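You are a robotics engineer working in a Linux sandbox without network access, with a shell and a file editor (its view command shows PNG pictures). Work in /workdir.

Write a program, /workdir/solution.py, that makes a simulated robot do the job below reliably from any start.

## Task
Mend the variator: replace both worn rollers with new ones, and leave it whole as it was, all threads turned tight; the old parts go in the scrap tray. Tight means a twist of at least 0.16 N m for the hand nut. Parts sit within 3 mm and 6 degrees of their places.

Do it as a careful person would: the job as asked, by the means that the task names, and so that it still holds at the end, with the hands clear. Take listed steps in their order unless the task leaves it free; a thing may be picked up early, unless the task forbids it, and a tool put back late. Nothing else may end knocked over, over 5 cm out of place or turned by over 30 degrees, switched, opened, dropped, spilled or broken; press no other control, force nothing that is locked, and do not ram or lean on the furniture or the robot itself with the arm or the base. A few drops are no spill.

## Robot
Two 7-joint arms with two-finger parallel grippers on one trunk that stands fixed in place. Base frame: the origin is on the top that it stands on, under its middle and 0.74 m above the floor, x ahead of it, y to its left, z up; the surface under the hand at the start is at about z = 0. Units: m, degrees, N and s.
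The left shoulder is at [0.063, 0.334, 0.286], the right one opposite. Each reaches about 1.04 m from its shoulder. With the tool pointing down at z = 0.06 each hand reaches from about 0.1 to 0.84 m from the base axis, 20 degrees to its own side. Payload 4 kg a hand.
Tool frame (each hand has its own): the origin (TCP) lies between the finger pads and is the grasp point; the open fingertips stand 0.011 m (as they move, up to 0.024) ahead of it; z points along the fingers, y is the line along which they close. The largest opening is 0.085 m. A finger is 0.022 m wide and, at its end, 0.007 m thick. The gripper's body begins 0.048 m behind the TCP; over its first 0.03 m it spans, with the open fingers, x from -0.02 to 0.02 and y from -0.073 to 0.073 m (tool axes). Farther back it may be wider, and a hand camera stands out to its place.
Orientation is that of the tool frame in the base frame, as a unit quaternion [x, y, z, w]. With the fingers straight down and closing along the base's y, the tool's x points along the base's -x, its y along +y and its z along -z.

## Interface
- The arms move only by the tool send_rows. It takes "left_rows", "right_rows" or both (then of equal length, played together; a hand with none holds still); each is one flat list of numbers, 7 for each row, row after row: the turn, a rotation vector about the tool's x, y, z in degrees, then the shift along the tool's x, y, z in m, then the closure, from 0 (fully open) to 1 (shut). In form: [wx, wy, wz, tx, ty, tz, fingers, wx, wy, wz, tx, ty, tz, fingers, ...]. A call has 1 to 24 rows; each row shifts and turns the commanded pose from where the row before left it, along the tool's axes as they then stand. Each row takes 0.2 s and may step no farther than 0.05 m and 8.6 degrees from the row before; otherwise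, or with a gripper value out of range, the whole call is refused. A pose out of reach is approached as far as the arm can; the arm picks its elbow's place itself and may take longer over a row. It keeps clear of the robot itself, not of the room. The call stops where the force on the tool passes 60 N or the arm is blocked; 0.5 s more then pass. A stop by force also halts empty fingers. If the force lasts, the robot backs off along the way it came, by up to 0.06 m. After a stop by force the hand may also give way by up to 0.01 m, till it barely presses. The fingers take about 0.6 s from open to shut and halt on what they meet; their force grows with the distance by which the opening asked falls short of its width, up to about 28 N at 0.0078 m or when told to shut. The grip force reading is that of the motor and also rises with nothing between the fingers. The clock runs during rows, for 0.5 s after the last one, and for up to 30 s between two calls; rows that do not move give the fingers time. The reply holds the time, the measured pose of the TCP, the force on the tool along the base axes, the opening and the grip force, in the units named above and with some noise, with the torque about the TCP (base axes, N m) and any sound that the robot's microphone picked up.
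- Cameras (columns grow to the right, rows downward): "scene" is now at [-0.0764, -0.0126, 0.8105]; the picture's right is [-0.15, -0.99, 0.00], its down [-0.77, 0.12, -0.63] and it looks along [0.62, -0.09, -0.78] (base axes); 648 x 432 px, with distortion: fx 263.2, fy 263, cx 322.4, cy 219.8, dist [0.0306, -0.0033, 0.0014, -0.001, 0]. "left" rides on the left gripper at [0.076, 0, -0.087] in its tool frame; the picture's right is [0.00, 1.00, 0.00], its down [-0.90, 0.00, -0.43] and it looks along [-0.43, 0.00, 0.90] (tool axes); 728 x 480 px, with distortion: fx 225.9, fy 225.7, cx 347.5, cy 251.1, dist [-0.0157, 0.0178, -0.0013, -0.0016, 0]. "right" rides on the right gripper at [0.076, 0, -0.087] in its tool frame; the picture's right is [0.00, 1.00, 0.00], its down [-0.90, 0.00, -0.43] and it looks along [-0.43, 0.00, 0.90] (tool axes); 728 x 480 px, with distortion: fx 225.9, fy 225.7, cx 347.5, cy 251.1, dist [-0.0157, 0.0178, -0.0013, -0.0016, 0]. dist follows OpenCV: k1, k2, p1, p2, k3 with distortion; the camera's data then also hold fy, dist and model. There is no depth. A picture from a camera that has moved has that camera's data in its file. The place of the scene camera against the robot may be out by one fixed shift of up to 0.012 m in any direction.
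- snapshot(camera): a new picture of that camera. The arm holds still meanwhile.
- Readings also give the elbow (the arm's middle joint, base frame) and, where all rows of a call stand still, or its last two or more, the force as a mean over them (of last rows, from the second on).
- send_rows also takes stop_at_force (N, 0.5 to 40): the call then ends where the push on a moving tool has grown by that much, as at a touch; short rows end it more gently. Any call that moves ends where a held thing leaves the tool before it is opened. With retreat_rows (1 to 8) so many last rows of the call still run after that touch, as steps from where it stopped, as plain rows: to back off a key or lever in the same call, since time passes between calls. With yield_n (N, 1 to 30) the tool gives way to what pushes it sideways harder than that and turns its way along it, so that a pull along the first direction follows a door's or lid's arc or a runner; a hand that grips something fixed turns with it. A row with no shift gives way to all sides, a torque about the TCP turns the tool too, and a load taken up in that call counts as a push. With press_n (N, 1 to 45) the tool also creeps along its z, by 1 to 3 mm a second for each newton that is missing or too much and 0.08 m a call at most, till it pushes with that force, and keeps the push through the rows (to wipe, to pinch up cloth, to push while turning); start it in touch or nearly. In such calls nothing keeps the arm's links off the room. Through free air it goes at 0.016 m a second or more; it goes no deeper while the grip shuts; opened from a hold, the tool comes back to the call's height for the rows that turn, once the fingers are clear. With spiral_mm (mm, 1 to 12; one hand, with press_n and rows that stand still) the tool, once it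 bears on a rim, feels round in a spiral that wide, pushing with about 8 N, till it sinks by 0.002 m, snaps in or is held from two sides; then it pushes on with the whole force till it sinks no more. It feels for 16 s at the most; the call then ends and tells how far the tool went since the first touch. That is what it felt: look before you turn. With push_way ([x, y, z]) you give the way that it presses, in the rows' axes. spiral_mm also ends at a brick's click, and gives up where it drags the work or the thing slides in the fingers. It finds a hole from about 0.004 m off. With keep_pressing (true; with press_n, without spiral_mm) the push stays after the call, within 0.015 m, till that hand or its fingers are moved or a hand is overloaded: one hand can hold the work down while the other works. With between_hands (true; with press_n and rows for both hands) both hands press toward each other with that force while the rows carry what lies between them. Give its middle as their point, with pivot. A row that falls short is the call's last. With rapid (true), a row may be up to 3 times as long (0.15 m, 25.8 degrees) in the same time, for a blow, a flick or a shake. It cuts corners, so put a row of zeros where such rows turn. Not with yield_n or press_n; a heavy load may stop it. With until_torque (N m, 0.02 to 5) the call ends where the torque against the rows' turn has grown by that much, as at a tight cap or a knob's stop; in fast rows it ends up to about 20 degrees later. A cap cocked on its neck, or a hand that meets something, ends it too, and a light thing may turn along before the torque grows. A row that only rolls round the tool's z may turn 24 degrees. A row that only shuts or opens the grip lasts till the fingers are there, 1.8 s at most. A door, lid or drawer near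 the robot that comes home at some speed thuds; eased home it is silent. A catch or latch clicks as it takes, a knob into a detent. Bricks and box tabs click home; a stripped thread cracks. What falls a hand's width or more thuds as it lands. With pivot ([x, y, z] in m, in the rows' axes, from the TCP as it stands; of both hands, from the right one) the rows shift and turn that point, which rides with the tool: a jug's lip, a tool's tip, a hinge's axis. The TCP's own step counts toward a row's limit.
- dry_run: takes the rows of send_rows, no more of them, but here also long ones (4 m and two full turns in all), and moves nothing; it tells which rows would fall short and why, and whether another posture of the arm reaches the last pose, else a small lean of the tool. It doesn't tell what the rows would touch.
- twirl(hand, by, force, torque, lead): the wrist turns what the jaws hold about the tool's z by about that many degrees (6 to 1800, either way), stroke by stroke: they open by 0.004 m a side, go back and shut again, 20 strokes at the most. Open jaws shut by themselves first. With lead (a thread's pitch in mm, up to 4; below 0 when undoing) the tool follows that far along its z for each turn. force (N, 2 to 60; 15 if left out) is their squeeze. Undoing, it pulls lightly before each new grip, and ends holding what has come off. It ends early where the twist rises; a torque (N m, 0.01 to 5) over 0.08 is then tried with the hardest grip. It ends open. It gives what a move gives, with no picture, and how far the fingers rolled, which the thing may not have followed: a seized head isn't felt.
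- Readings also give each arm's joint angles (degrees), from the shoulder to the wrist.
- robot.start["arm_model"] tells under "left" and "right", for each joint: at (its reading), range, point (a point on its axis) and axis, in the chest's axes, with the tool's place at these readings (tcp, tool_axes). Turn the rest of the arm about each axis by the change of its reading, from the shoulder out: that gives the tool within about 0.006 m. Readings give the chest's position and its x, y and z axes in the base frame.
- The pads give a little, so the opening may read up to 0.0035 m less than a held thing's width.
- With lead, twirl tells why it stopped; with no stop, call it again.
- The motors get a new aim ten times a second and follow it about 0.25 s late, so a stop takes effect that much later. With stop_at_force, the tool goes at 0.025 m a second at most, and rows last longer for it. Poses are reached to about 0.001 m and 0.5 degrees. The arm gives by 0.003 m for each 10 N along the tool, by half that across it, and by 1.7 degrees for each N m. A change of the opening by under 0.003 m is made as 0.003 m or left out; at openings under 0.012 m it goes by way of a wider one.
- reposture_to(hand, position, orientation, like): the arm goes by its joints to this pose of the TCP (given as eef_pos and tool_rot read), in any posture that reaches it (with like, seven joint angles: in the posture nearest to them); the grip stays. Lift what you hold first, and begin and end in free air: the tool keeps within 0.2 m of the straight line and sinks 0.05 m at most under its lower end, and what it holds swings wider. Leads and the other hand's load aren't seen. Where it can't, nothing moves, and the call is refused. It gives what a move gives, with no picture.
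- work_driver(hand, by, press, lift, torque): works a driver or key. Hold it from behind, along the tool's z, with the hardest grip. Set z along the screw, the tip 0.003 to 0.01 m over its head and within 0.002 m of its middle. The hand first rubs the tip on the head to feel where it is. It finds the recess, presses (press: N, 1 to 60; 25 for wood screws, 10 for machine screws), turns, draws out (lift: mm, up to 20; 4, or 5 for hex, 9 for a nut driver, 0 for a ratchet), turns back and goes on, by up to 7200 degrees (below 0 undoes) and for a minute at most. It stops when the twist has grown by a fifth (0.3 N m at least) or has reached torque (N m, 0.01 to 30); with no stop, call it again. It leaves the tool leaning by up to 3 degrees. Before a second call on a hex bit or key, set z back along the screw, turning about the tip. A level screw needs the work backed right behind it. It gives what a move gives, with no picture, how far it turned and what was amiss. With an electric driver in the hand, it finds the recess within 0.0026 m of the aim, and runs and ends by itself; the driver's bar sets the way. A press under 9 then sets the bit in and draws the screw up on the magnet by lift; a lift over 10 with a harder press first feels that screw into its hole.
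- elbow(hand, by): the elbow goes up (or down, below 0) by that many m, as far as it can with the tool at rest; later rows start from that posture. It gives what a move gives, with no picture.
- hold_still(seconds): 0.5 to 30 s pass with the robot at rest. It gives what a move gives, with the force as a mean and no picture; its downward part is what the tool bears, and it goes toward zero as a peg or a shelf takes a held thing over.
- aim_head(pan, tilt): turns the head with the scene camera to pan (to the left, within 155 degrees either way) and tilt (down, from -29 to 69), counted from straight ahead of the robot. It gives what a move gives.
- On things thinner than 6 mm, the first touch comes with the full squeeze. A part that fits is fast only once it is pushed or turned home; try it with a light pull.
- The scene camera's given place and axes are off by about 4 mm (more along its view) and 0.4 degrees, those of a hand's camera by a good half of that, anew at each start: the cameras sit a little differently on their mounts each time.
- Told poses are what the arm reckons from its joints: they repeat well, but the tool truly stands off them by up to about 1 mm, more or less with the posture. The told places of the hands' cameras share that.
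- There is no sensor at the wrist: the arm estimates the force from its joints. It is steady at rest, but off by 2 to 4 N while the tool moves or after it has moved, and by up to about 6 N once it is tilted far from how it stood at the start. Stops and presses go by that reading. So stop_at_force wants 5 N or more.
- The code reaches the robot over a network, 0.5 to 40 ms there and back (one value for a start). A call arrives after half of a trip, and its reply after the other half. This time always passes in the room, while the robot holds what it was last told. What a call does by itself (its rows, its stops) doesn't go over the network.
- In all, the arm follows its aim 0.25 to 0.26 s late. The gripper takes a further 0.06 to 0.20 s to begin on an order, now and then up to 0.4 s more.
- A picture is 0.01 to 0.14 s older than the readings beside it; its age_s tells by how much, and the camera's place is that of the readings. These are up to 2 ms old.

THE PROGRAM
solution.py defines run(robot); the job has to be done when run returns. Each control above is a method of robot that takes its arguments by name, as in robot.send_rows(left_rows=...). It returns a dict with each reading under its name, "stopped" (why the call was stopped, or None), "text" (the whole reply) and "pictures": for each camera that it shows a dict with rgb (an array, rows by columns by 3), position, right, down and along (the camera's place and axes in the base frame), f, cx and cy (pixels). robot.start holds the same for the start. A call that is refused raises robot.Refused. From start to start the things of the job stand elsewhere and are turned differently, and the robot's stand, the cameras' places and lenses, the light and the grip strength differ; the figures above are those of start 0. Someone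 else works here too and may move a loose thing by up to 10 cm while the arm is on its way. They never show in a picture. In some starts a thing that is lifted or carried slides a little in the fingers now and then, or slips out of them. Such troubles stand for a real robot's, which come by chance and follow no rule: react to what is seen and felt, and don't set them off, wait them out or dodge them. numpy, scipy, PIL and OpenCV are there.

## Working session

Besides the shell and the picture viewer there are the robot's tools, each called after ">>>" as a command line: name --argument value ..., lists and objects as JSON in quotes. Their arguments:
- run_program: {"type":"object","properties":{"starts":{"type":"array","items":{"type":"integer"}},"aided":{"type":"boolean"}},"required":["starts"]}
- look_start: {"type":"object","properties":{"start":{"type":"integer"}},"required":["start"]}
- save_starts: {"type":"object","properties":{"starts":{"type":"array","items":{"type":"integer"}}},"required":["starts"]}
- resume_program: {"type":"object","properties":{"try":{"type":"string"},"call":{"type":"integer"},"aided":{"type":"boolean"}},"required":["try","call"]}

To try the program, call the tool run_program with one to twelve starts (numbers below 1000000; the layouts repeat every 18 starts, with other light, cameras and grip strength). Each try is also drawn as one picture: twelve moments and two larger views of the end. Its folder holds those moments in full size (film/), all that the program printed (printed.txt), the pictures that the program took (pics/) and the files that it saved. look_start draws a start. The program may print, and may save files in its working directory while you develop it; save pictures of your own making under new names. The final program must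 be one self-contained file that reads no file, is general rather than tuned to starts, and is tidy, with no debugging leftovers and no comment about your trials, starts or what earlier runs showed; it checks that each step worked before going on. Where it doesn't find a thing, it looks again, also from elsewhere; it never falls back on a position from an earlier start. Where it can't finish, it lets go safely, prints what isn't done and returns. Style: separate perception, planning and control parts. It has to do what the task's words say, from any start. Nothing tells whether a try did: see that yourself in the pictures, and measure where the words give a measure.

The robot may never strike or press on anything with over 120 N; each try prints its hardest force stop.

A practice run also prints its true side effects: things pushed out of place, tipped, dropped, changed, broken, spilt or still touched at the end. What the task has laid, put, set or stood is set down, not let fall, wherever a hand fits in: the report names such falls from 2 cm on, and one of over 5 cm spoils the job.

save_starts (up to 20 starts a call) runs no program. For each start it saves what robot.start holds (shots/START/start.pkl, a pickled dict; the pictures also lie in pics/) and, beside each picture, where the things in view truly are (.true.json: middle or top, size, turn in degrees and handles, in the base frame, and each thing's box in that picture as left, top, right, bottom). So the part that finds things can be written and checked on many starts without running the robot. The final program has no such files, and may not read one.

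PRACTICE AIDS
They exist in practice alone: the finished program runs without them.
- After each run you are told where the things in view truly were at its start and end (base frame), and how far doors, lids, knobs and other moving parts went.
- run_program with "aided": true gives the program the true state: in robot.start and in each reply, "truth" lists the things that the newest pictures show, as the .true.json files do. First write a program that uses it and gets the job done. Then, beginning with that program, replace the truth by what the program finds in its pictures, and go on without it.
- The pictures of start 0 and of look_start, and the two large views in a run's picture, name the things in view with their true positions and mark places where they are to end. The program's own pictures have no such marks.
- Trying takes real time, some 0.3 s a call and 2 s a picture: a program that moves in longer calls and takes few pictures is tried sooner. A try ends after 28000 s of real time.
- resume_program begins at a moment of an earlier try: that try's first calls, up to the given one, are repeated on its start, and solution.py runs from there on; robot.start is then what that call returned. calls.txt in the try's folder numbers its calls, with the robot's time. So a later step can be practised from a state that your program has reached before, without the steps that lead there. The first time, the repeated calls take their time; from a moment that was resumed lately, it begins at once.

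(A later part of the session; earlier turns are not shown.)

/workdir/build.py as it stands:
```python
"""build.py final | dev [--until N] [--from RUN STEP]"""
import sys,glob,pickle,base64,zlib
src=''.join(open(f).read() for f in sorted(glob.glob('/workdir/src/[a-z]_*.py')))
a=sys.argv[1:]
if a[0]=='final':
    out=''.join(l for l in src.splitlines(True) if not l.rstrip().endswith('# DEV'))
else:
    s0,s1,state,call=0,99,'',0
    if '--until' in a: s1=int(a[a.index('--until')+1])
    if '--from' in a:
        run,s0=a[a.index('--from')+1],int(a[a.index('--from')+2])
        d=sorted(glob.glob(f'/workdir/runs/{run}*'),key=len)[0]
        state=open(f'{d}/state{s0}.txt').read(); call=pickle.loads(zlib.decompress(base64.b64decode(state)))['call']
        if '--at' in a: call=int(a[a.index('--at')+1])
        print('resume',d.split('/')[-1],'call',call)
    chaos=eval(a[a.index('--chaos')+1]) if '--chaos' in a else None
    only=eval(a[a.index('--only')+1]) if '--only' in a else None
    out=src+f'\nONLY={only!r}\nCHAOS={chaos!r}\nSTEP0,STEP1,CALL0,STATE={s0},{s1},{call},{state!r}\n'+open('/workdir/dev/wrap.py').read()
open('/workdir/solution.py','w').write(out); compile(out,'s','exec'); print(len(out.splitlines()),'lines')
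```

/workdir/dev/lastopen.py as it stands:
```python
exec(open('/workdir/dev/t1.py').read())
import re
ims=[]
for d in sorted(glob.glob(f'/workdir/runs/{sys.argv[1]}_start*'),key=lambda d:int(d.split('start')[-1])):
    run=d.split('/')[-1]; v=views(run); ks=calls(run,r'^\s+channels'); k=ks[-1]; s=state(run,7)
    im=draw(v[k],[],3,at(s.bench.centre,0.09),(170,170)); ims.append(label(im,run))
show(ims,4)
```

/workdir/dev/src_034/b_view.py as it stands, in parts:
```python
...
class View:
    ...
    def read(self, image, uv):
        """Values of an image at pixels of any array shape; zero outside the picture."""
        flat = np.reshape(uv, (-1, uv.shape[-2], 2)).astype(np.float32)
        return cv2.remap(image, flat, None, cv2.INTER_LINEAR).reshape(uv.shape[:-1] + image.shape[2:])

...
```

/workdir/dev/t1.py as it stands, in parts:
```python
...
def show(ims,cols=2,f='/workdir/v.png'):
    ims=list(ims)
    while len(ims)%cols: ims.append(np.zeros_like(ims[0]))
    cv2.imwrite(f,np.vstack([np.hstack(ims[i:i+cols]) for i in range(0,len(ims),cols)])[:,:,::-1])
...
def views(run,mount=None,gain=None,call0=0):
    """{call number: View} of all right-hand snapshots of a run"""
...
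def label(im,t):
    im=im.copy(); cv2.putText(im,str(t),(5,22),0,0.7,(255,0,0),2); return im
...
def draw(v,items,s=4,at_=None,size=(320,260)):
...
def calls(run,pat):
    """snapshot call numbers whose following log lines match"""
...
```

```bash
cd /workdir && for s in 50 56; do echo "== $s"; grep -B7 -A13 '!!! Try' runs/036_start$s/log.txt | grep -v snap | cut -c1-150; done; echo == 55; grep "=== step\|pick hand\|nut touch\|tighten\|lay hand" runs/036_start55/log.txt | cut -c1-140; python dev/lastopen.py 036; python - <<'E'
import cv2
im=cv2.imread('/workdir/v.png'); cv2.imwrite('/workdir/v.png',cv2.resize(im,None,fx=0.5,fy=0.5,interpolation=cv2.INTER_AREA))
E
```

```text
== 50
    hold new roller <[-0.6, -0.0, 21.8] ax[-0.0, 57.3] sp0.0> -> <[-0.4, -0.0, 21.7] ax[-0.0, 57.3] sp0.5>
    variator <[521.3, -229.9, 65.5] ax[0.0, 0.0] sp0.0> [521.2, -230.1]
    channels [521.3, -229.9] 0 30 [n None n n None n] []
111 219.3 send 10  [541.3, -195.3, 153.9] y-119.9 g17.9 F[-0.4, 0.0, 1.4] Tz0.14 j-13,37  
112 220.7 send 1  [541.6, -195.7, 135.6] y-119.9 g17.9 F[-0.1, -1.6, 0.3] Tz0.16 j-13,37  
113 222.1 send 4 stop_=6.0 [542.5, -195.1, 125.4] y-119.9 g17.9 F[-1.6, 0.0, -0.2] Tz0.09 j-13,37  stopped in row 4 (right hand): the force on the too
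!!! Trying again: the new roller did not go into its channel.
114 223.0 send 2  [541.7, -195.6, 145.7] y-119.9 g17.9 F[-1.3, -0.5, 0.4] Tz0.02 j-13,37  
115 224.9 send 7  [482.1, -295.7, 203.2] y-119.9 g17.9 F[-1.1, 0.3, -0.1] Tz0.1 j-14,50  
    hold new roller <[-0.4, -0.0, 21.7] ax[-0.0, 57.3] sp0.5> -> <[-1.5, 0.0, 22.5] ax[0.0, 57.3] sp-2.2>
    variator <[521.6, -229.6, 65.8] ax[0.0, 0.0] sp0.0> [521.5, -229.7]
    channels [521.6, -229.6] -0.75 29.25 [n None n n None n] []
117 226.8 send 6  [543.3, -193.6, 154.2] y-121.0 g17.9 F[0.0, -0.5, 0.9] Tz0.1 j-13,36  
118 227.5 send 1  [542.6, -194.0, 136.1] y-120.9 g17.9 F[-0.4, -2.5, -0.9] Tz0.16 j-13,36  
119 228.8 send 4 stop_=6.0 [543.3, -193.9, 118.5] y-120.9 g17.9 F[-1.0, -1.3, 0.5] Tz0.27 j-12,35  
120 229.9 send 1  [543.2, -193.8, 118.5] y-120.4 g31.6 F[-1.6, 0.7, 0.3] Tz0.2 j-13,36  
121 230.8 send 2  [542.7, -193.8, 149.2] y-120.4 g32.0 F[-0.6, -0.9, 0.6] Tz0.16 j-13,36  
122 232.3 send 5  [482.7, -295.1, 203.7] y-120.8 g31.6 F[1.6, -1.4, -0.3] Tz-0.01 j-14,49  
== 56
    hold new roller <[-0.6, 0.0, 22.1] ax[-0.0, -57.3] sp0.0> -> <[-1.1, 0.0, 21.6] ax[-0.0, -57.3] sp-0.0>
    variator <[522.6, -229.7, 66.2] ax[0.0, -0.0] sp-0.0> [522.2, -229.6]
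    channels [522.6, -229.7] -1 29 [n None n n None n] []
108 224.4 send 6  [543.6, -194.7, 154.1] y-120.7 g17.8 F[1.7, -1.6, -0.2] Tz0.09 j-14,36  
109 225.1 send 1  [543.3, -194.7, 134.7] y-121.2 g17.8 F[0.6, 0.1, 1.3] Tz0.01 j-13,35  
110 226.5 send 4 stop_=6.0 [545.1, -194.4, 127.0] y-121.2 g17.8 F[-0.2, 0.2, 3.6] Tz0.02 j-13,35  stopped in row 4 (right hand): the force on the tool
!!! Trying again: the new roller did not go into its channel.
111 227.4 send 2  [543.4, -194.1, 146.5] y-121.2 g17.8 F[0.9, -0.6, -1.4] Tz0.04 j-14,35  
112 229.4 send 7  [481.4, -294.6, 202.5] y-121.1 g17.8 F[0.1, 0.3, -1.4] Tz-0.08 j-14,48  
    hold new roller <[-1.1, 0.0, 21.6] ax[-0.0, -57.3] sp-0.0> -> <[-0.7, 0.0, 22.7] ax[-0.0, -57.3] sp-0.0>
    variator <[522.1, -229.7, 66.0] ax[0.0, 0.0] sp0.0> [521.7, -229.7]
    channels [522.1, -229.7] -1 29 [n None n n None n] []
114 231.3 send 6  [542.5, -194.3, 154.1] y-121.1 g17.8 F[0.8, -1.0, 0.1] Tz0.15 j-14,35  
115 232.0 send 1  [542.4, -195.3, 135.0] y-121.2 g17.8 F[0.8, -2.2, -0.2] Tz-0.02 j-14,35  
116 233.4 send 4 stop_=6.0 [542.7, -194.1, 119.2] y-120.7 g17.8 F[-0.5, -0.1, 2.0] Tz0.0 j-14,35  
117 234.5 send 1  [542.5, -194.9, 118.7] y-120.9 g31.5 F[-1.6, -2.3, 0.7] Tz0.04 j-14,35  
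118 235.4 send 2  [543.2, -194.1, 150.1] y-120.8 g31.5 F[-0.5, 0.6, 0.5] Tz0.06 j-14,36  
119 237.0 send 5  [482.1, -295.0, 202.6] y-120.8 g31.5 F[1.0, 0.3, 1.0] Tz-0.04 j-15,48  
== 55
=== step 0 find the variator (after call 0)
=== step 1 undo the hand nut (after call 9)
    lay hand nut T<[628.8, -92.5, 33.5] y-90.0 l0.3>
=== step 2 take the washer off (after call 39)
=== step 3 take the dust cover off (after call 49)
=== step 4 take the ramp plate off (after call 59)
=== step 5 put the worn rollers in the scrap tray (after call 69)
=== step 6 fit the new rollers (after call 99)
=== step 7 put the ramp plate on (after call 141)
=== step 8 put the dust cover on (after call 154)
=== step 9 put the washer on (after call 167)
=== step 10 screw the hand nut tight (after call 180)
    pick hand nut <[628.4, -92.7, 9.0] ax[0.0, -0.0] sp-82.5> G(T<[628.4, -92.7, 33.5] y-90.0 l0.0> cost=0)
    pick hand nut <[628.2, -92.2, 9.1] ax[-0.0, 0.0] sp-0.0> G(T<[628.2, -92.2, 33.6] y-90.0 l0.0> cost=0)
    nut touch True [0.1, 0.2, 1.1]
    tighten [0.06135 -0.04277 0.06397] [-0.1087 0.03248 -0.0469]
    tighten [0.04856 0.008961 -0.0007687] [-0.06923 0.06815 0.05704]
    tighten [0.08359 0.05397 0.08425] [0.005918 0.003112 0.04708]
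    tighten [-0.02448 -0.06257 -0.02772] [-0.1335 0.01523 -0.1177]
    tighten [0.559 0.4395 0.4279] [0.08615 0.07918 0.2024]
    tighten [0.5639 0.7152 0.3908] [0.1119 0.09664 0.1322]
=== step 11 check the whole (after call 270)
```

View /workdir/v.png

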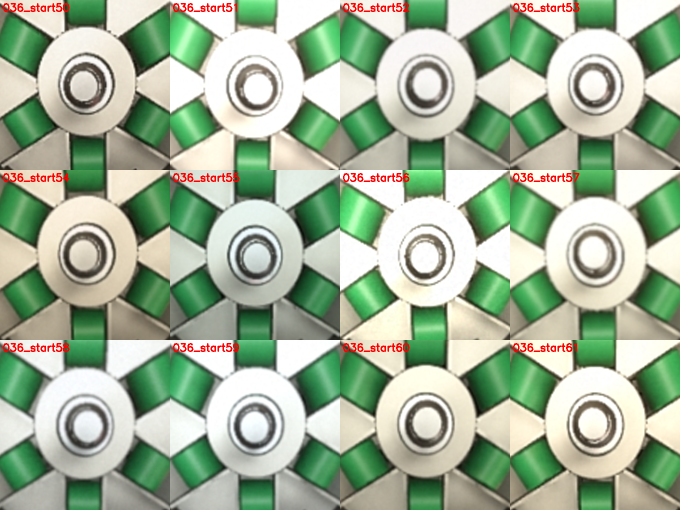

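```bash
cd /workdir && sed -n '/=== step 10/,/=== step 11/p' runs/036_start55/log.txt | grep "stroke\|touch\|tighten\|hold" | cut -c1-130; echo; for r in runs/034_start* runs/036_start*; do echo -n "$(sed -n '/=== step 1 /,/=== step 2/p' $r/log.txt | grep -c stroke)/$(sed -n '/=== step 10/,/=== step 11/p' $r/log.txt | grep -c stroke) "; done; echo; sed -n '/=== step 10/,/=== step 11/p' runs/036_start55/log.txt | grep -v snap | sed -n 9,22p | cut -c1-200
```

```text
    hold hand nut <[0.0, -0.0, 24.1] ax[0.2, 0.0] sp90.0> -> <[-0.6, 0.8, 24.0] ax[0.6, -0.0] sp90.0>
    nut touch True [0.1, 0.2, 1.1]
    stroke True -327.7 -0.2244 -0.13 0.1504
    stroke False -135.6 0 -0.1 0.1497
    tighten [0.06135 -0.04277 0.06397] [-0.1087 0.03248 -0.0469]
    stroke True -327.7 -0.4761 -0.08 0.148
    stroke True -327.7 -0.2245 -0.18 0.1462
    stroke False -328 0 0.05 0.1444
    tighten [0.04856 0.008961 -0.0007687] [-0.06923 0.06815 0.05704]
    stroke True -327.7 -0.1142 -0.02 0.143
    tighten [0.08359 0.05397 0.08425] [0.005918 0.003112 0.04708]
    stroke False -87.08 0 -0.22 0.143
    tighten [-0.02448 -0.06257 -0.02772] [-0.1335 0.01523 -0.1177]
    stroke False -96.89 0 -0.38 0.143
    tighten [0.559 0.4395 0.4279] [0.08615 0.07918 0.2024]
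    tighten [0.5639 0.7152 0.3908] [0.1119 0.09664 0.1322]

7/7 7/8 7/6 7/8 7/6 7/7 7/7 7/7 7/6 7/7 7/7 7/7 7/7 7/7 7/6 7/6 7/6 7/8 7/7 7/7 7/7 7/6 7/6 7/7 
    hold hand nut <[0.0, -0.0, 24.1] ax[0.2, 0.0] sp90.0> -> <[-0.6, 0.8, 24.0] ax[0.6, -0.0] sp90.0>
    variator <[519.6, -229.9, 95.9] ax[-0.0, 0.0] sp0.0> [519.6, -229.9]
188 322.5 send 1  [518.4, -230.9, 185.6] y-7.9 g35.6 F[1.5, 1.9, -0.3] Tz0.03 j-52,132  
189 324.0 send 7 stop_=6.0 [519.0, -230.4, 179.1] y-7.9 g36.1 F[0.9, 1.6, -0.2] Tz-0.27 j-52,131  stopped in row 5 (right hand): the force on the tool changed by as muc
    nut touch True [0.1, 0.2, 1.1]
190 329.3 send 24  [520.4, -229.7, 179.1] y-174.5 g36.1 F[-0.2, 1.4, -1.6] Tz-0.16 j-8,-10  
191 334.2 send 22  [519.2, -230.4, 177.0] y32.5 g35.6 F[-0.4, 2.7, -6.1] Tz0.08 j31,-143  
192 335.6 send 4 stop_=6.0 [519.2, -230.4, 176.9] y32.4 g35.6 F[-0.6, 1.1, -1.1] Tz0.07 j31,-143  stopped in row 4 (right hand): the force on the tool changed by as muc
193 336.3 send 1  [519.2, -230.4, 176.9] y32.5 g35.6 F[-0.5, 3.2, -2.7] Tz0.08 j31,-143  
194 342.2 send 24  [520.1, -232.2, 177.0] y-7.7 g46.8 F[0.3, 0.7, 0.8] Tz-0.11 j-52,132  
195 342.9 send 1  [519.4, -231.0, 176.7] y-8.0 g46.8 F[1.7, -0.1, 0.5] Tz-0.06 j-52,131  
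196 348.9 send 24 until=0.25 [519.7, -230.2, 175.4] y32.0 g35.3 F[-2.4, 4.0, 2.9] Tz-0.13 j43,-137  
    stroke True -327.7 -0.2244 -0.13 0.1504
197 355.4 send 24  [520.0, -230.5, 174.3] y-7.6 g47.3 F[0.2, -0.9, 0.5] Tz-0.17 j-45,136  
```

```bash
cd /workdir && cp -r src dev/src_036 && python build.py dev --chaos "(0.2,0.12,0.5)"
```

```text
2344 lines
```

>>> run_program --starts '[1,4,7,11,13,16]' --aided true

```text
start 1: the program ran to its end; ended at 523 s after 295 calls; force stops 0; side effects: none; picture: runs/037_start1/film.png
truly, at the start (base frame, m): fan pulley middle [0.52, -0.23, 0.053], turned 0.0 degrees; sliding pulley middle [0.52, -0.23, 0.089], turned 0.0 degrees; variator roller middle [0.444, -0.349, 0.009], turned -33.0 degrees; variator roller middle [0.698, -0.306, 0.021], turned -115.0 degrees; dust cover middle [0.52, -0.23, 0.116], turned 0.0 degrees; clamp washer middle [0.52, -0.23, 0.14], turned 0.0 degrees; hand nut middle [0.52, -0.23, 0.152], turned 0.0 degrees; scrap top [0.79, -0.08, 0.013], turned 0.0 degrees; variator leaflet middle [0.607, 0.155, 0.133], turned 1.0 degrees; variator board middle [0.52, -0.155, 0.011], turned 0.0 degrees; variator stand middle [0.52, -0.23, 0.082], turned 0.0 degrees
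truly, at the end (base frame, m): fan pulley middle [0.52, -0.229, 0.053], turned 0.0 degrees; sliding pulley middle [0.521, -0.229, 0.089], turned -1.0 degrees; variator roller middle [0.54, -0.196, 0.093], turned 59.0 degrees; variator roller middle [0.501, -0.262, 0.094], turned -122.0 degrees; dust cover middle [0.521, -0.229, 0.116], turned -67.0 degrees; clamp washer middle [0.52, -0.229, 0.14], turned 0.0 degrees; hand nut middle [0.52, -0.229, 0.152], turned 77.0 degrees; worn roller middle [0.805, -0.079, 0.025], turned 0.0 degrees; worn roller middle [0.764, -0.078, 0.025], turned 180.0 degrees; scrap top [0.79, -0.079, 0.013], turned 0.0 degrees; variator leaflet middle [0.607, 0.155, 0.133], turned 1.0 degrees; scrap tray middle [0.79, -0.079, 0.024], turned 0.0 degrees; variator board middle [0.52, -0.154, 0.011], turned 0.0 degrees; variator stand middle [0.52, -0.229, 0.082], turned 0.0 degrees
Trying again: the new roller slipped out of the fingers.
Trying again: the new roller slipped out of the fingers.
Trying again: the dust cover slipped out of the fingers.
Trying again: the dust cover slipped out of the fingers.
The variator is mended.

start 4: the program ran to its end; ended at 269 s after 158 calls; force stops 0; side effects: va roller on the floor; va worn was dropped, not set down; picture: runs/037_start4/film.png
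truly, at the start (base frame, m): fan pulley middle [0.52, -0.23, 0.053], turned 0.0 degrees; sliding pulley middle [0.52, -0.23, 0.089], turned 0.0 degrees; variator roller middle [0.652, -0.221, 0.02], turned -120.0 degrees; variator roller middle [0.698, -0.235, 0.02], turned -57.0 degrees; dust cover middle [0.52, -0.23, 0.116], turned 0.0 degrees; clamp washer middle [0.52, -0.23, 0.14], turned 0.0 degrees; hand nut middle [0.52, -0.23, 0.152], turned 0.0 degrees; scrap top [0.79, -0.08, 0.013], turned 0.0 degrees; variator leaflet middle [0.511, 0.148, 0.133], turned 7.0 degrees; variator stand middle [0.52, -0.23, 0.082], turned 0.0 degrees; variator board middle [0.52, -0.155, 0.011], turned 0.0 degrees
truly, at the end (base frame, m): fan pulley middle [0.519, -0.23, 0.053], turned 0.0 degrees; pulley boss middle [0.519, -0.23, 0.088], turned 0.0 degrees; sliding pulley middle [0.519, -0.23, 0.089], turned -1.0 degrees; variator roller middle [0.558, -0.23, 0.093], turned -1.0 degrees; variator roller middle [0.538, -0.198, 0.093], turned -121.0 degrees; variator roller middle [0.5, -0.197, 0.094], turned 119.0 degrees; variator roller middle [0.481, -0.23, 0.094], turned 180.0 degrees; variator roller middle [2.507, -0.87, -0.728], turned 13.0 degrees; variator roller middle [0.539, -0.264, 0.093], turned -61.0 degrees; ramp plate middle [0.509, -0.083, 0.021], turned 0.0 degrees; dust cover middle [0.371, -0.124, 0.029], turned 0.0 degrees; clamp washer middle [0.672, -0.142, 0.012], turned 0.0 degrees; hand nut middle [0.629, -0.093, 0.018], turned -3.0 degrees; worn roller middle [0.804, -0.08, 0.025], turned 0.0 degrees; worn roller middle [0.78, -0.074, 0.025], turned 179.0 degrees; scrap top [0.79, -0.08, 0.013], turned 0.0 degrees
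Trying again: the worn roller slipped out of the fingers.
Trying again: the worn roller slipped out of the fingers.
Trying again: the new roller slipped out of the fingers.
Could not fit the new rollers: no new roller was found. Not done: fit the new rollers; put the ramp plate on; put the dust cover on; put the washer on; screw the hand nut tight; check the whole.

start 7: the program ran to its end; ended at 481 s after 271 calls; force stops 0; side effects: none; picture: runs/037_start7/film.png
truly, at the start (base frame, m): fan pulley middle [0.52, -0.23, 0.053], turned 0.0 degrees; sliding pulley middle [0.52, -0.23, 0.089], turned 0.0 degrees; variator roller middle [0.711, -0.262, 0.021], turned 166.0 degrees; variator roller middle [0.73, -0.227, 0.02], turned 165.0 degrees; dust cover middle [0.52, -0.23, 0.116], turned 0.0 degrees; clamp washer middle [0.52, -0.23, 0.14], turned 0.0 degrees; hand nut middle [0.52, -0.23, 0.152], turned 0.0 degrees; scrap top [0.79, -0.08, 0.013], turned 0.0 degrees; variator leaflet middle [0.492, 0.154, 0.133], turned -2.0 degrees; variator stand middle [0.52, -0.23, 0.082], turned 0.0 degrees
truly, at the end (base frame, m): fan pulley middle [0.521, -0.231, 0.053], turned -1.0 degrees; sliding pulley middle [0.521, -0.231, 0.089], turned 0.0 degrees; dust cover middle [0.521, -0.23, 0.116], turned 0.0 degrees; clamp washer middle [0.521, -0.23, 0.14], turned 2.0 degrees; hand nut middle [0.521, -0.231, 0.152], turned 78.0 degrees; worn roller middle [0.829, -0.1, 0.025], turned 0.0 degrees; worn roller middle [0.789, -0.081, 0.025], turned -180.0 degrees; scrap top [0.79, -0.081, 0.013], turned 0.0 degrees; scrap tray middle [0.79, -0.081, 0.024], turned 0.0 degrees; variator board middle [0.52, -0.156, 0.011], turned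 0.0 degrees; variator stand middle [0.521, -0.231, 0.082], turned 0.0 degrees; variator leaflet middle [0.492, 0.154, 0.133], turned -2.0 degrees
Trying again: the washer slipped out of the fingers.
The variator is mended.

start 11: the program ran to its end; ended at 466 s after 253 calls; force stops 0; side effects: none; picture: runs/037_start11/film.png
truly, at the start (base frame, m): fan pulley middle [0.52, -0.23, 0.053], turned 0.0 degrees; sliding pulley middle [0.52, -0.23, 0.089], turned 0.0 degrees; variator roller middle [0.633, -0.354, 0.009], turned 0.0 degrees; variator roller middle [0.726, -0.316, 0.02], turned 42.0 degrees; dust cover middle [0.52, -0.23, 0.116], turned 0.0 degrees; clamp washer middle [0.52, -0.23, 0.14], turned 0.0 degrees; hand nut middle [0.52, -0.23, 0.152], turned 0.0 degrees; scrap top [0.79, -0.08, 0.013], turned 0.0 degrees; variator leaflet middle [0.518, 0.148, 0.133], turned 0.0 degrees; variator stand middle [0.52, -0.23, 0.082], turned 0.0 degrees; variator board middle [0.52, -0.155, 0.011], turned 0.0 degrees
truly, at the end (base frame, m): fan pulley middle [0.521, -0.23, 0.053], turned 1.0 degrees; sliding pulley middle [0.521, -0.23, 0.089], turned -4.0 degrees; variator roller middle [0.542, -0.197, 0.094], turned -124.0 degrees; dust cover middle [0.521, -0.229, 0.116], turned 0.0 degrees; clamp washer middle [0.521, -0.23, 0.14], turned 1.0 degrees; hand nut middle [0.521, -0.23, 0.152], turned 78.0 degrees; worn roller middle [0.809, -0.08, 0.025], turned 0.0 degrees; worn roller middle [0.777, -0.08, 0.024], turned -180.0 degrees; scrap top [0.79, -0.08, 0.013], turned 0.0 degrees; scrap tray middle [0.79, -0.08, 0.024], turned 0.0 degrees; variator leaflet middle [0.518, 0.148, 0.133], turned 0.0 degrees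; variator board middle [0.52, -0.155, 0.011], turned 0.0 degrees; variator stand middle [0.521, -0.23, 0.082], turned 0.0 degrees
Trying again: the ramp plate slipped out of the fingers.
The variator is mended.

start 13: the program ran to its end; ended at 405 s after 260 calls; force stops 0; side effects: none; picture: runs/037_start13/film.png
truly, at the start (base frame, m): fan pulley middle [0.47, -0.23, 0.053], turned 0.0 degrees; sliding pulley middle [0.47, -0.23, 0.089], turned 0.0 degrees; variator roller middle [0.595, -0.308, 0.02], turned -159.0 degrees; variator roller middle [0.358, -0.154, 0.02], turned 132.0 degrees; dust cover middle [0.47, -0.23, 0.116], turned 0.0 degrees; clamp washer middle [0.47, -0.23, 0.14], turned 0.0 degrees; hand nut middle [0.47, -0.23, 0.152], turned 0.0 degrees; scrap top [0.74, -0.08, 0.013], turned 0.0 degrees; variator leaflet middle [0.487, 0.147, 0.133], turned 4.0 degrees
truly, at the end (base frame, m): fan pulley middle [0.471, -0.23, 0.053], turned 0.0 degrees; pulley boss middle [0.471, -0.23, 0.088], turned 0.0 degrees; sliding pulley middle [0.471, -0.23, 0.089], turned -1.0 degrees; variator roller middle [0.51, -0.231, 0.093], turned -1.0 degrees; variator roller middle [0.492, -0.197, 0.093], turned -121.0 degrees; variator roller middle [0.453, -0.197, 0.093], turned 119.0 degrees; variator roller middle [0.433, -0.229, 0.094], turned 179.0 degrees; variator roller middle [0.387, -0.186, 0.021], turned -48.0 degrees; variator roller middle [0.49, -0.264, 0.093], turned -61.0 degrees; ramp plate middle [0.45, -0.082, 0.021], turned 0.0 degrees; dust cover middle [0.246, -0.112, 0.029], turned -56.0 degrees; clamp washer middle [0.611, -0.124, 0.012], turned 0.0 degrees; hand nut middle [0.557, -0.081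, 0.018], turned -3.0 degrees; worn roller middle [0.709, -0.083, 0.025], turned 15.0 degrees; worn roller middle [0.753, -0.08, 0.024], turned 180.0 degrees; scrap top [0.74, -0.08, 0.013], turned 0.0 degrees
Trying again: the dust cover slipped out of the fingers.
Trying again: the fingers did not get hold of the new roller.
Trying again: the fingers did not get hold of the new roller.
Trying again: the fingers did not get hold of the new roller.
Trying again: the fingers did not get hold of the new roller.
Trying again: the fingers did not get hold of the new roller.
Trying again: the fingers did not get hold of the new roller.
Trying again: the fingers did not get hold of the new roller.
Trying again: the fingers did not get hold of the new roller.
Trying again: the fingers did not get hold of the new roller.
Trying again: the fingers did not get hold of the new roller.
Trying again: the fingers did not get hold of the new roller.
Trying again: the fingers did not get hold of the new roller.
Trying again: the fingers did not get hold of the new roller.
Trying again: the fingers did not get hold of the new roller.
Trying again: the fingers did not get hold of the new roller.
Could not fit the new rollers: the fingers did not get hold of the new roller. Not done: fit the new rollers; put the ramp plate on; put the dust cover on; put the washer on; screw the hand nut tight; check the whole.

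start 16: the program ran to its end; ended at 1006 s after 696 calls; force stops 0; side effects: none; picture: runs/037_start16/film.png
truly, at the start (base frame, m): fan pulley middle [0.52, -0.23, 0.053], turned 0.0 degrees; sliding pulley middle [0.52, -0.23, 0.089], turned 0.0 degrees; variator roller middle [0.65, -0.139, 0.02], turned -60.0 degrees; variator roller middle [0.671, -0.236, 0.02], turned -92.0 degrees; dust cover middle [0.52, -0.23, 0.116], turned 0.0 degrees; clamp washer middle [0.52, -0.23, 0.14], turned 0.0 degrees; hand nut middle [0.52, -0.23, 0.152], turned 0.0 degrees; scrap top [0.79, -0.08, 0.013], turned 0.0 degrees; variator leaflet middle [0.589, 0.163, 0.133], turned 10.0 degrees; variator board middle [0.52, -0.155, 0.011], turned 0.0 degrees
truly, at the end (base frame, m): fan pulley middle [0.519, -0.23, 0.053], turned 0.0 degrees; sliding pulley middle [0.519, -0.231, 0.089], turned 0.0 degrees; variator roller middle [0.5, -0.265, 0.093], turned 60.0 degrees; variator roller middle [0.538, -0.198, 0.094], turned 60.0 degrees; dust cover middle [0.519, -0.23, 0.116], turned 1.0 degrees; clamp washer middle [0.519, -0.23, 0.14], turned -46.0 degrees; hand nut middle [0.519, -0.23, 0.152], turned 78.0 degrees; worn roller middle [0.768, -0.081, 0.025], turned 0.0 degrees; worn roller middle [0.814, -0.08, 0.024], turned 180.0 degrees; scrap top [0.79, -0.08, 0.013], turned 0.0 degrees; scrap tray middle [0.79, -0.08, 0.024], turned 0.0 degrees; variator board middle [0.519, -0.155, 0.011], turned 0.0 degrees; variator leaflet middle [0.589, 0.163, 0.133], turned 10.0 degrees; variator stand middle [0.519, -0.23, 0.082], turned 0.0 degrees
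Trying again: the washer slipped out of the fingers.
Trying again: the worn roller slipped out of the fingers.
Trying again: the fingers did not get hold of the worn roller.
Trying again: the fingers did not get hold of the worn roller.
Trying again: the fingers did not get hold of the worn roller.
Trying again: the fingers did not get hold of the worn roller.
Trying again: the fingers did not get hold of the worn roller.
Trying again: the fingers did not get hold of the worn roller.
Trying again: the fingers did not get hold of the worn roller.
Trying again: the fingers did not get hold of the worn roller.
Trying again: the fingers did not get hold of the worn roller.
Trying again: the fingers did not get hold of the worn roller.
Trying again: the fingers did not get hold of the worn roller.
Trying again: the fingers did not get hold of the worn roller.
Trying again: the fingers did not get hold of the new roller.
Trying again: the fingers did not get hold of the new roller.
Trying again: the fingers did not get hold of the new roller.
Trying again: the dust cover slipped out of the fingers.
The variator is mended.
```

```bash
cd /workdir && grep -n "pick new\|!!!\|T variator roller \[3\|INJ" runs/037_start13/log.txt | cut -c1-170 | head -42; grep -m1 -B8 -A2 'did not get hold' runs/037_start13/log.txt | cut -c1-200
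```

```text
63:      T variator roller [359, -154, 20] yaw 132.0 tilt 11
89:56 144.7 send 9  [346.2, -165.3, 221.6] y-89.9 g0.0 F[0.2, 0.2, 0.9] Tz-0.17 j-41,49  INJECTED drop of dust cover at row 4
90:!!! Trying again: the dust cover slipped out of the fingers.
127:      T variator roller [387, -186, 21] yaw -48.0 tilt 162
222:    pick new roller <[388.2, -186.5, 20.4] ax[45.0, 35.4] sp3.6> G(T<[382.6, -179.2, 46.1] y-51.8 l-7.0> cost=83)
226:    pick new roller <[388.3, -186.8, 20.4] ax[41.0, 40.0] sp-138.7> G(T<[386.0, -184.5, 46.9] y-45.7 l-7.0> cost=47)
229:!!! Trying again: the fingers did not get hold of the new roller.
236:    pick new roller <[596.1, -309.4, 20.3] ax[-22.5, 52.7] sp-69.4> G(T<[596.1, -309.4, 42.0] y-156.9 l0.0> cost=6)
240:    pick new roller <[595.9, -310.0, 20.4] ax[22.9, -52.5] sp-79.6> G(T<[595.9, -310.0, 42.1] y-156.4 l0.0> cost=0)
264:    pick new roller <[360.5, -154.4, 20.4] ax[44.8, 35.8] sp39.8> G(T<[360.5, -154.4, 42.1] y-51.4 l0.0> cost=3)
268:    pick new roller <[388.7, -187.8, 20.4] ax[-42.7, -38.2] sp-130.5> G(T<[382.6, -180.9, 46.1] y-48.2 l-7.0> cost=227)
272:    pick new roller <[388.0, -186.2, 20.4] ax[41.9, 39.0] sp83.3> G(T<[375.6, -172.9, 43.4] y-47.0 l-14.0> cost=184)
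275:!!! Trying again: the fingers did not get hold of the new roller.
282:    pick new roller <[388.0, -186.2, 20.4] ax[41.9, 39.0] sp83.3> G(T<[375.6, -172.9, 43.4] y-47.0 l-14.0> cost=334)
286:    pick new roller <[389.0, -187.4, 20.3] ax[42.2, 38.7] sp50.9> G(T<[386.8, -185.0, 46.8] y-47.5 l-7.0> cost=197)
290:    pick new roller <[388.2, -186.7, 20.4] ax[42.4, 38.6] sp29.1> G(T<[386.0, -184.3, 46.9] y-47.7 l-7.0> cost=197)
293:!!! Trying again: the fingers did not get hold of the new roller.
300:    pick new roller <[388.2, -186.7, 20.4] ax[42.4, 38.6] sp29.1> G(T<[386.0, -184.3, 46.9] y-47.7 l-7.0> cost=347)
304:    pick new roller <[388.7, -186.7, 20.4] ax[40.4, 40.6] sp42.4> G(T<[386.4, -184.5, 46.9] y-44.8 l-7.0> cost=347)
307:!!! Trying again: the fingers did not get hold of the new roller.
314:    pick new roller <[388.7, -186.7, 20.4] ax[40.4, 40.6] sp42.4> G(T<[386.4, -184.5, 46.9] y-44.8 l-7.0> cost=497)
318:    pick new roller <[388.4, -186.8, 20.4] ax[41.8, 39.2] sp40.6> G(T<[386.2, -184.4, 46.9] y-46.8 l-7.0> cost=497)
321:!!! Trying again: the fingers did not get hold of the new roller.
328:    pick new roller <[388.4, -186.8, 20.4] ax[41.8, 39.2] sp40.6> G(T<[386.2, -184.4, 46.9] y-46.8 l-7.0> cost=647)
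332:    pick new roller <[388.7, -186.7, 20.4] ax[41.4, 39.6] sp-62.3> G(T<[386.5, -184.4, 46.9] y-46.3 l-7.0> cost=647)
335:!!! Trying again: the fingers did not get hold of the new roller.
342:    pick new roller <[388.7, -186.7, 20.4] ax[41.4, 39.6] sp-62.3> G(T<[386.5, -184.4, 46.9] y-46.3 l-7.0> cost=797)
346:    pick new roller <[388.3, -186.6, 20.4] ax[41.7, 39.3] sp37.9> G(T<[386.0, -184.2, 46.9] y-46.6 l-7.0> cost=797)
349:!!! Trying again: the fingers did not get hold of the new roller.
356:    pick new roller <[388.3, -186.6, 20.4] ax[41.7, 39.3] sp37.9> G(T<[375.9, -173.4, 43.4] y-46.6 l-14.0> cost=634)
360:    pick new roller <[388.4, -186.6, 20.4] ax[42.0, 39.0] sp39.6> G(T<[376.0, -173.4, 43.4] y-47.2 l-14.0> cost=934)
363:!!! Trying again: the fingers did not get hold of the new roller.
370:    pick new roller <[388.4, -186.6, 20.4] ax[42.0, 39.0] sp39.6> G(T<[376.0, -173.4, 43.4] y-47.2 l-14.0> cost=1084)
374:    pick new roller <[388.8, -187.1, 20.3] ax[42.2, 38.8] sp45.3> G(T<[386.6, -184.7, 46.8] y-47.4 l-7.0> cost=947)
378:    pick new roller <[388.3, -186.4, 20.4] ax[42.2, 38.7] sp2.6> G(T<[376.1, -173.0, 43.4] y-47.5 l-14.0> cost=634)
382:    pick new roller <[388.5, -187.4, 20.4] ax[42.1, 38.8] sp43.1> G(T<[386.3, -185.0, 46.9] y-47.4 l-7.0> cost=947)
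386:!!! Trying again: the fingers did not get hold of the new roller.
393:    pick new roller <[388.5, -187.4, 20.4] ax[42.1, 38.8] sp43.1> G(T<[386.3, -185.0, 46.9] y-47.4 l-7.0> cost=1097)
397:    pick new roller <[388.5, -186.7, 20.4] ax[-42.6, -38.3] sp-124.4> G(T<[386.3, -184.3, 46.9] y-48.1 l-7.0> cost=1097)
400:!!! Trying again: the fingers did not get hold of the new roller.
407:    pick new roller <[388.5, -186.7, 20.4] ax[-42.6, -38.3] sp-124.4> G(T<[386.3, -184.3, 46.9] y-48.1 l-7.0> cost=1247)
411:    pick new roller <[388.4, -186.9, 20.4] ax[-42.9, -37.9] sp-70.1> G(T<[386.2, -184.4, 46.9] y-48.5 l-7.0> cost=1247)
    channels [471.8, -231.9] 0.5 30.5 [n None n n None n] []
    pick new roller <[388.2, -186.5, 20.4] ax[45.0, 35.4] sp3.6> G(T<[382.6, -179.2, 46.1] y-51.8 l-7.0> cost=83)
118 240.2 send 21  [382.9, -180.0, 91.6] y-51.7 g31.6 F[0.2, -0.6, 0.0] Tz-0.17 j-10,78  
119 snap 
    blobs new roller [[<[388.3, -186.8, 20.4] ax[41.0, 40.0] sp-138.7> 0.9048]]
    pick new roller <[388.3, -186.8, 20.4] ax[41.0, 40.0] sp-138.7> G(T<[386.0, -184.5, 46.9] y-45.7 l-7.0> cost=47)
120 241.1 send 1  [386.3, -184.9, 68.9] y-45.6 g31.6 F[0.5, 0.2, 0.3] Tz-0.17 j-10,82  
121 242.8 send 5 stop_=6.0 [386.0, -184.0, 50.6] y-45.7 g31.6 F[-1.3, 0.1, 2.2] Tz-0.1 j-8,79  stopped in row 5 (right hand): the force on the tool changed by as muc
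!!! Trying again: the fingers did not get hold of the new roller.
122 243.7 send 1  [386.0, -184.0, 50.5] y-45.7 g39.6 F[-0.8, -0.1, 1.1] Tz-0.1 j-8,79  
123 244.6 send 2  [385.5, -184.5, 70.1] y-45.6 g39.6 F[-0.2, -0.3, 0.3] Tz-0.25 j-10,81  
```

```bash
cd /workdir && grep -n "pick worn\|pick stray\|pick new\|!!!\|T worn\|INJ" runs/037_start16/log.txt | cut -c1-150 | sed -n 1,60p
```

```text
74:47 135.4 send 8  [427.5, -167.0, 190.5] y-90.0 g0.0 F[-1.7, 1.1, -0.4] Tz-0.1 j-28,54  INJECTED drop of washer at row 3 heard: thud
75:!!! Trying again: the washer slipped out of the fingers.
143:      T worn roller [539, -198, 93] yaw 60.0 tilt 3
144:      T worn roller [501, -263, 93] yaw -120.0 tilt 3
152:92 201.7 send 9  [631.6, -155.8, 161.1] y-142.4 g0.0 F[-0.6, -0.5, 0.2] Tz-0.07 j-7,19  INJECTED drop of worn roller at row 4 heard: thud
153:!!! Trying again: the worn roller slipped out of the fingers.
171:      T worn roller [804, -82, 93] yaw 180.0 tilt 10
183:      T worn roller [635, -154, 20] yaw 31.0 tilt 53
188:      T worn roller [815, -80, 24] yaw 180.0 tilt 11
200:    pick worn roller <[635.1, -149.9, 41.8] ax[-29.5, 48.8] sp-60.3> G(T<[635.1, -149.9, 63.5] y-148.9 l0.0> cost=3)
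212:    pick worn roller <[635.1, -149.3, 41.8] ax[-30.8, 48.1] sp-58.3> G(T<[635.1, -149.3, 63.5] y-147.4 l0.0> cost=3)
220:    pick worn roller <[633.1, -154.5, 42.7] ax[-32.2, 47.3] sp-62.2> G(T<[633.1, -154.5, 64.3] y-145.7 l0.0> cost=0)
228:    pick worn roller <[633.5, -154.9, 42.2] ax[-28.1, 49.9] sp-47.8> G(T<[633.5, -154.9, 63.9] y-150.6 l0.0> cost=0)
233:!!! Trying again: the fingers did not get hold of the worn roller.
245:    pick worn roller <[633.5, -154.9, 42.2] ax[-28.1, 49.9] sp-47.8> G(T<[633.5, -154.9, 60.7] y-240.6 l0.0> cost=104)
249:    pick worn roller <[631.8, -155.8, 20.0] ax[50.7, 26.7] sp25.7> G(T<[619.3, -162.4, 36.9] y-152.2 l7.0> cost=241)
257:    pick worn roller <[633.4, -155.3, 42.5] ax[20.4, -53.5] sp-104.5> G(T<[633.4, -155.3, 61.0] y-69.1 l0.0> cost=104)
261:    pick worn roller <[631.2, -147.0, 40.4] ax[45.5, 34.6] sp-145.8> G(T<[631.2, -147.0, 62.1] y-52.7 l0.0> cost=1)
265:    pick worn roller <[628.2, -146.8, 38.5] ax[-9.3, 10.5] sp4.0> G(T<[628.2, -146.8, 59.0] y-48.5 l0.0> cost=100)
269:!!! Trying again: the fingers did not get hold of the worn roller.
281:    pick worn roller <[628.2, -146.8, 38.5] ax[-9.3, 10.5] sp4.0> G(T<[628.2, -146.8, 59.0] y-78.5 l0.0> cost=102)
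285:    pick worn roller <[630.8, -142.4, 41.5] ax[-28.4, 49.8] sp114.0> G(T<[635.4, -139.8, 62.6] y-150.3 l-14.0> cost=18)
293:    pick worn roller <[633.5, -154.7, 41.9] ax[-27.3, 50.4] sp-109.1> G(T<[637.5, -162.0, 58.4] y-61.5 l27.0> cost=131)
297:    pick worn roller <[633.5, -155.4, 43.2] ax[48.3, 30.3] sp-145.7> G(T<[636.3, -159.9, 64.3] y-57.9 l14.0> cost=14)
302:!!! Trying again: the fingers did not get hold of the worn roller.
314:    pick worn roller <[633.5, -155.4, 43.2] ax[48.3, 30.3] sp-145.7> G(T<[644.8, -173.4, 60.5] y-57.9 l38.0> cost=111)
318:    pick worn roller <[635.7, -156.9, 40.8] ax[27.4, -50.3] sp-41.3> G(T<[648.5, -149.9, 60.9] y-151.4 l-7.0> cost=142)
330:    pick worn roller <[634.8, -149.4, 41.8] ax[-31.1, 47.9] sp-58.1> G(T<[644.1, -143.4, 61.4] y-147.0 l-14.0> cost=47)
342:    pick worn roller <[633.9, -148.4, 41.8] ax[48.7, 30.1] sp-147.0> G(T<[622.7, -130.4, 59.1] y-58.3 l-38.0> cost=110)
347:!!! Trying again: the fingers did not get hold of the worn roller.
359:    pick worn roller <[633.9, -148.4, 41.8] ax[48.7, 30.1] sp-147.0> G(T<[642.6, -143.0, 58.3] y-148.3 l-14.0> cost=146)
367:    pick worn roller <[633.6, -154.8, 42.3] ax[-27.4, 50.2] sp-61.5> G(T<[618.7, -162.9, 60.5] y-151.4 l14.0> cost=144)
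379:    pick worn roller <[634.9, -149.3, 41.7] ax[-30.5, 48.1] sp-59.4> G(T<[644.2, -143.4, 61.3] y-147.6 l-14.0> cost=47)
383:    pick worn roller <[627.6, -63.8, 37.6] ax[-16.6, -54.8] sp79.9> G(T<[627.6, -63.8, 59.3] y-196.8 l0.0> cost=2)
395:    pick worn roller <[634.9, -149.1, 41.7] ax[-30.2, 48.4] sp-58.5> G(T<[644.3, -143.3, 61.3] y-148.1 l-14.0> cost=47)
403:    pick worn roller <[633.4, -154.9, 42.4] ax[-28.1, 49.9] sp-60.5> G(T<[618.7, -163.1, 60.6] y-150.6 l14.0> cost=144)
415:    pick worn roller <[635.1, -149.2, 41.7] ax[-29.1, 49.0] sp-60.1> G(T<[644.6, -143.6, 61.3] y-149.3 l-14.0> cost=47)
423:    pick worn roller <[633.3, -154.7, 42.7] ax[-29.8, 48.9] sp-56.7> G(T<[618.9, -163.4, 60.8] y-148.7 l14.0> cost=144)
431:    pick worn roller <[633.3, -154.6, 42.0] ax[-29.4, 49.1] sp-64.7> G(T<[618.8, -163.2, 60.1] y-149.1 l14.0> cost=144)
436:!!! Trying again: the fingers did not get hold of the worn roller.
448:    pick worn roller <[633.3, -154.6, 42.0] ax[-29.4, 49.1] sp-64.7> G(T<[647.8, -145.9, 60.1] y-149.1 l-14.0> cost=144)
460:    pick worn roller <[635.2, -149.0, 41.7] ax[-30.3, 48.3] sp-59.3> G(T<[644.6, -143.2, 61.3] y-147.9 l-14.0> cost=47)
468:    pick worn roller <[633.4, -155.2, 42.2] ax[-25.1, 51.5] sp-62.2> G(T<[648.6, -147.8, 60.4] y-154.0 l-14.0> cost=144)
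476:    pick worn roller <[633.9, -155.3, 43.0] ax[-28.8, 49.5] sp114.7> G(T<[648.5, -146.8, 61.1] y-149.8 l-14.0> cost=144)
481:!!! Trying again: the fingers did not get hold of the worn roller.
493:    pick worn roller <[633.9, -155.3, 43.0] ax[-28.8, 49.5] sp114.7> G(T<[633.9, -155.3, 64.6] y-149.8 l0.0> cost=150)
501:    pick worn roller <[633.9, -155.1, 42.3] ax[-29.7, 49.0] sp-57.4> G(T<[633.9, -155.1, 64.0] y-148.7 l0.0> cost=150)
509:    pick worn roller <[633.4, -155.3, 42.6] ax[22.0, -52.9] sp-71.4> G(T<[633.4, -155.3, 64.3] y-157.4 l0.0> cost=150)
521:    pick worn roller <[635.1, -149.2, 41.7] ax[-30.5, 48.3] sp-58.3> G(T<[632.9, -150.7, 63.3] y-147.8 l7.0> cost=160)
529:    pick worn roller <[633.2, -154.8, 42.6] ax[21.8, -53.0] sp-73.8> G(T<[633.2, -154.8, 64.3] y-157.6 l0.0> cost=150)
541:    pick worn roller <[635.2, -149.2, 41.7] ax[-30.5, 48.2] sp-59.1> G(T<[632.9, -150.6, 63.3] y-147.7 l7.0> cost=160)
549:    pick worn roller <[634.2, -155.3, 42.4] ax[-31.2, 48.1] sp120.7> G(T<[634.2, -155.3, 64.0] y-147.0 l0.0> cost=150)
561:    pick worn roller <[635.6, -150.8, 42.2] ax[48.4, 30.3] sp-152.7> G(T<[640.8, -159.2, 61.6] y-58.0 l27.0> cost=179)
569:    pick worn roller <[634.3, -154.8, 42.6] ax[30.2, -48.6] sp120.3> G(T<[634.3, -154.8, 64.3] y-148.2 l0.0> cost=155)
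577:    pick worn roller <[634.0, -155.7, 42.6] ax[-29.3, 49.2] sp-54.1> G(T<[634.0, -155.7, 64.3] y-149.3 l0.0> cost=150)
582:!!! Trying again: the fingers did not get hold of the worn roller.
594:    pick worn roller <[634.0, -155.7, 42.6] ax[-29.3, 49.2] sp-54.1> G(T<[636.3, -159.5, 60.6] y-239.3 l-14.0> cost=268)
602:    pick worn roller <[633.0, -154.3, 42.4] ax[-25.1, 51.5] sp111.1> G(T<[636.7, -161.8, 58.9] y-244.1 l-27.0> cost=277)
610:    pick worn roller <[632.5, -153.9, 42.5] ax[-30.0, 48.8] sp118.2> G(T<[628.1, -146.7, 59.0] y-238.5 l27.0> cost=277)
614:    pick worn roller <[634.8, -155.6, 39.7] ax[29.6, -49.1] sp114.0> G(T<[637.1, -159.5, 57.6] y-238.9 l-14.0> cost=264)
```

```bash
cd /workdir && cat > /tmp/t.py <<'E'
exec(open('/workdir/dev/t1.py').read())
ims=[]
v=views('037_start13'); ks=calls('037_start13','pick new')
for k in (119,ks[3],ks[4],ks[6]):
    ims.append(label(draw(v[k],[],3,(0.388,-0.186,0.02),(210,170)),f'13:{k}'))
v=views('037_start16'); ks=calls('037_start16','pick worn')
for k in ks[:5]:
    ims.append(label(draw(v[k],[],3,(0.635,-0.154,0.02),(210,170)),f'16:{k}'))
show(ims,3)
E
python /tmp/t.py; sed -n 190,232p runs/037_start16/log.txt | cut -c1-260 | grep -v "send\|snap"; grep "stop_=6" runs/037_start13/log.txt | tail -8 | cut -c1-120; grep "board <" runs/037_start13/log.txt | cut -c1-100
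```

```text
    scrap area 314
    tray <[789.1, -82.4, 9.0] ax[0.0, -0.0] sp-0.5> [<[814.1, -81.6, 24.0] ax[57.3, -0.5] sp-0.5>]
    blobs worn roller [[<[625.6, -70.9, 36.5] ax[-10.3, -56.2] sp-103.3> 0.3529]]
    search worn roller []
    blobs worn roller [[<[627.8, -63.7, 37.6] ax[-15.3, -55.2] sp82.8> 0.4815] [<[635.1, -149.9, 41.8] ax[-29.5, 48.8] sp-60.3> 0.7083]]
    search worn roller [<[635.1, -149.9, 41.8] ax[-29.5, 48.8] sp-60.3>]
    pick worn roller <[635.1, -149.9, 41.8] ax[-29.5, 48.8] sp-60.3> G(T<[635.1, -149.9, 63.5] y-148.9 l0.0> cost=3)
    blobs worn roller [[<[635.1, -67.2, 36.3] ax[56.5, -9.2] sp-4.5> 0.2157] [<[642.0, -148.7, 40.6] ax[31.4, -47.8] sp-48.9> 0.4419]]
    blobs worn roller [[<[625.5, -69.7, 36.9] ax[24.5, -51.7] sp-61.6> 0.3333]]
    search worn roller []
    blobs worn roller [[<[630.0, -58.5, 37.8] ax[-19.6, -53.8] sp77.8> 0.3704] [<[635.1, -149.3, 41.8] ax[-30.8, 48.1] sp-58.3> 0.75]]
    search worn roller [<[635.1, -149.3, 41.8] ax[-30.8, 48.1] sp-58.3>]
    pick worn roller <[635.1, -149.3, 41.8] ax[-30.8, 48.1] sp-58.3> G(T<[635.1, -149.3, 63.5] y-147.4 l0.0> cost=3)
    blobs worn roller [[<[638.3, -69.4, 39.2] ax[56.4, 9.7] sp-164.2> 0.3269] [<[642.7, -150.4, 40.9] ax[-27.4, 50.2] sp112.8> 0.3721]]
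    blobs worn roller [[<[624.9, -69.8, 37.0] ax[22.3, -52.7] sp-71.6> 0.4103] [<[633.1, -154.5, 42.7] ax[-32.2, 47.3] sp-62.2> 0.7576]]
    search worn roller [<[633.1, -154.5, 42.7] ax[-32.2, 47.3] sp-62.2>]
    pick worn roller <[633.1, -154.5, 42.7] ax[-32.2, 47.3] sp-62.2> G(T<[633.1, -154.5, 64.3] y-145.7 l0.0> cost=0)
    blobs worn roller [[<[633.6, -66.2, 36.5] ax[52.5, -22.4] sp-19.8> 0.2264] [<[644.4, -151.1, 40.3] ax[49.4, 28.8] sp-153.3> 0.2889]]
    blobs worn roller [[<[627.8, -68.6, 37.0] ax[43.1, -37.6] sp-37.3> 0.35] [<[633.5, -154.9, 42.2] ax[-28.1, 49.9] sp-47.8> 0.697]]
    search worn roller [<[633.5, -154.9, 42.2] ax[-28.1, 49.9] sp-47.8>]
    pick worn roller <[633.5, -154.9, 42.2] ax[-28.1, 49.9] sp-47.8> G(T<[633.5, -154.9, 63.9] y-150.6 l0.0> cost=0)
195 330.2 send 5 stop_=6.0 [377.1, -173.9, 48.2] y-47.2 g31.6 F[-0.2, -0.5, 1.0] Tz-0.21 j-4,58  stopped in row 5 (right
208 343.1 send 5 stop_=6.0 [386.6, -184.6, 50.4] y-47.1 g31.6 F[-0.5, 0.5, 2.2] Tz-0.14 j-13,72  stopped in row 5 (right
216 352.6 send 5 stop_=6.0 [386.2, -184.6, 50.7] y-48.0 g31.6 F[-1.4, -0.6, 1.6] Tz-0.11 j-15,70  stopped in row 5 (righ
224 361.8 send 5 stop_=6.0 [386.5, -184.3, 50.6] y-48.8 g32.4 F[-1.2, 0.3, 1.5] Tz-0.07 j-16,68  stopped in row 5 (right
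232 371.2 send 5 stop_=6.0 [386.8, -184.0, 50.6] y-46.0 g32.4 F[-0.3, 0.0, 0.2] Tz0.05 j-18,69  stopped in row 5 (right 
240 380.7 send 5 stop_=6.0 [387.6, -184.6, 50.7] y-46.1 g32.4 F[0.1, -0.8, 1.7] Tz-0.12 j-19,68  stopped in row 5 (right
248 389.9 send 5 stop_=6.0 [387.0, -183.7, 50.5] y-46.9 g32.4 F[-1.1, 0.2, 2.3] Tz-0.11 j-19,66  stopped in row 5 (right
256 399.7 send 5 stop_=6.0 [387.3, -183.5, 50.5] y-47.0 g32.4 F[-0.2, -0.5, 1.5] Tz-0.11 j-20,66  stopped in row 5 (righ
    board <[471.8, -155.9, 0.0] ax[-0.0, -0.0] sp-0.1> [0.0, 1000.0, 0.0] 440 tray <[741.3, -82.7, 8
```

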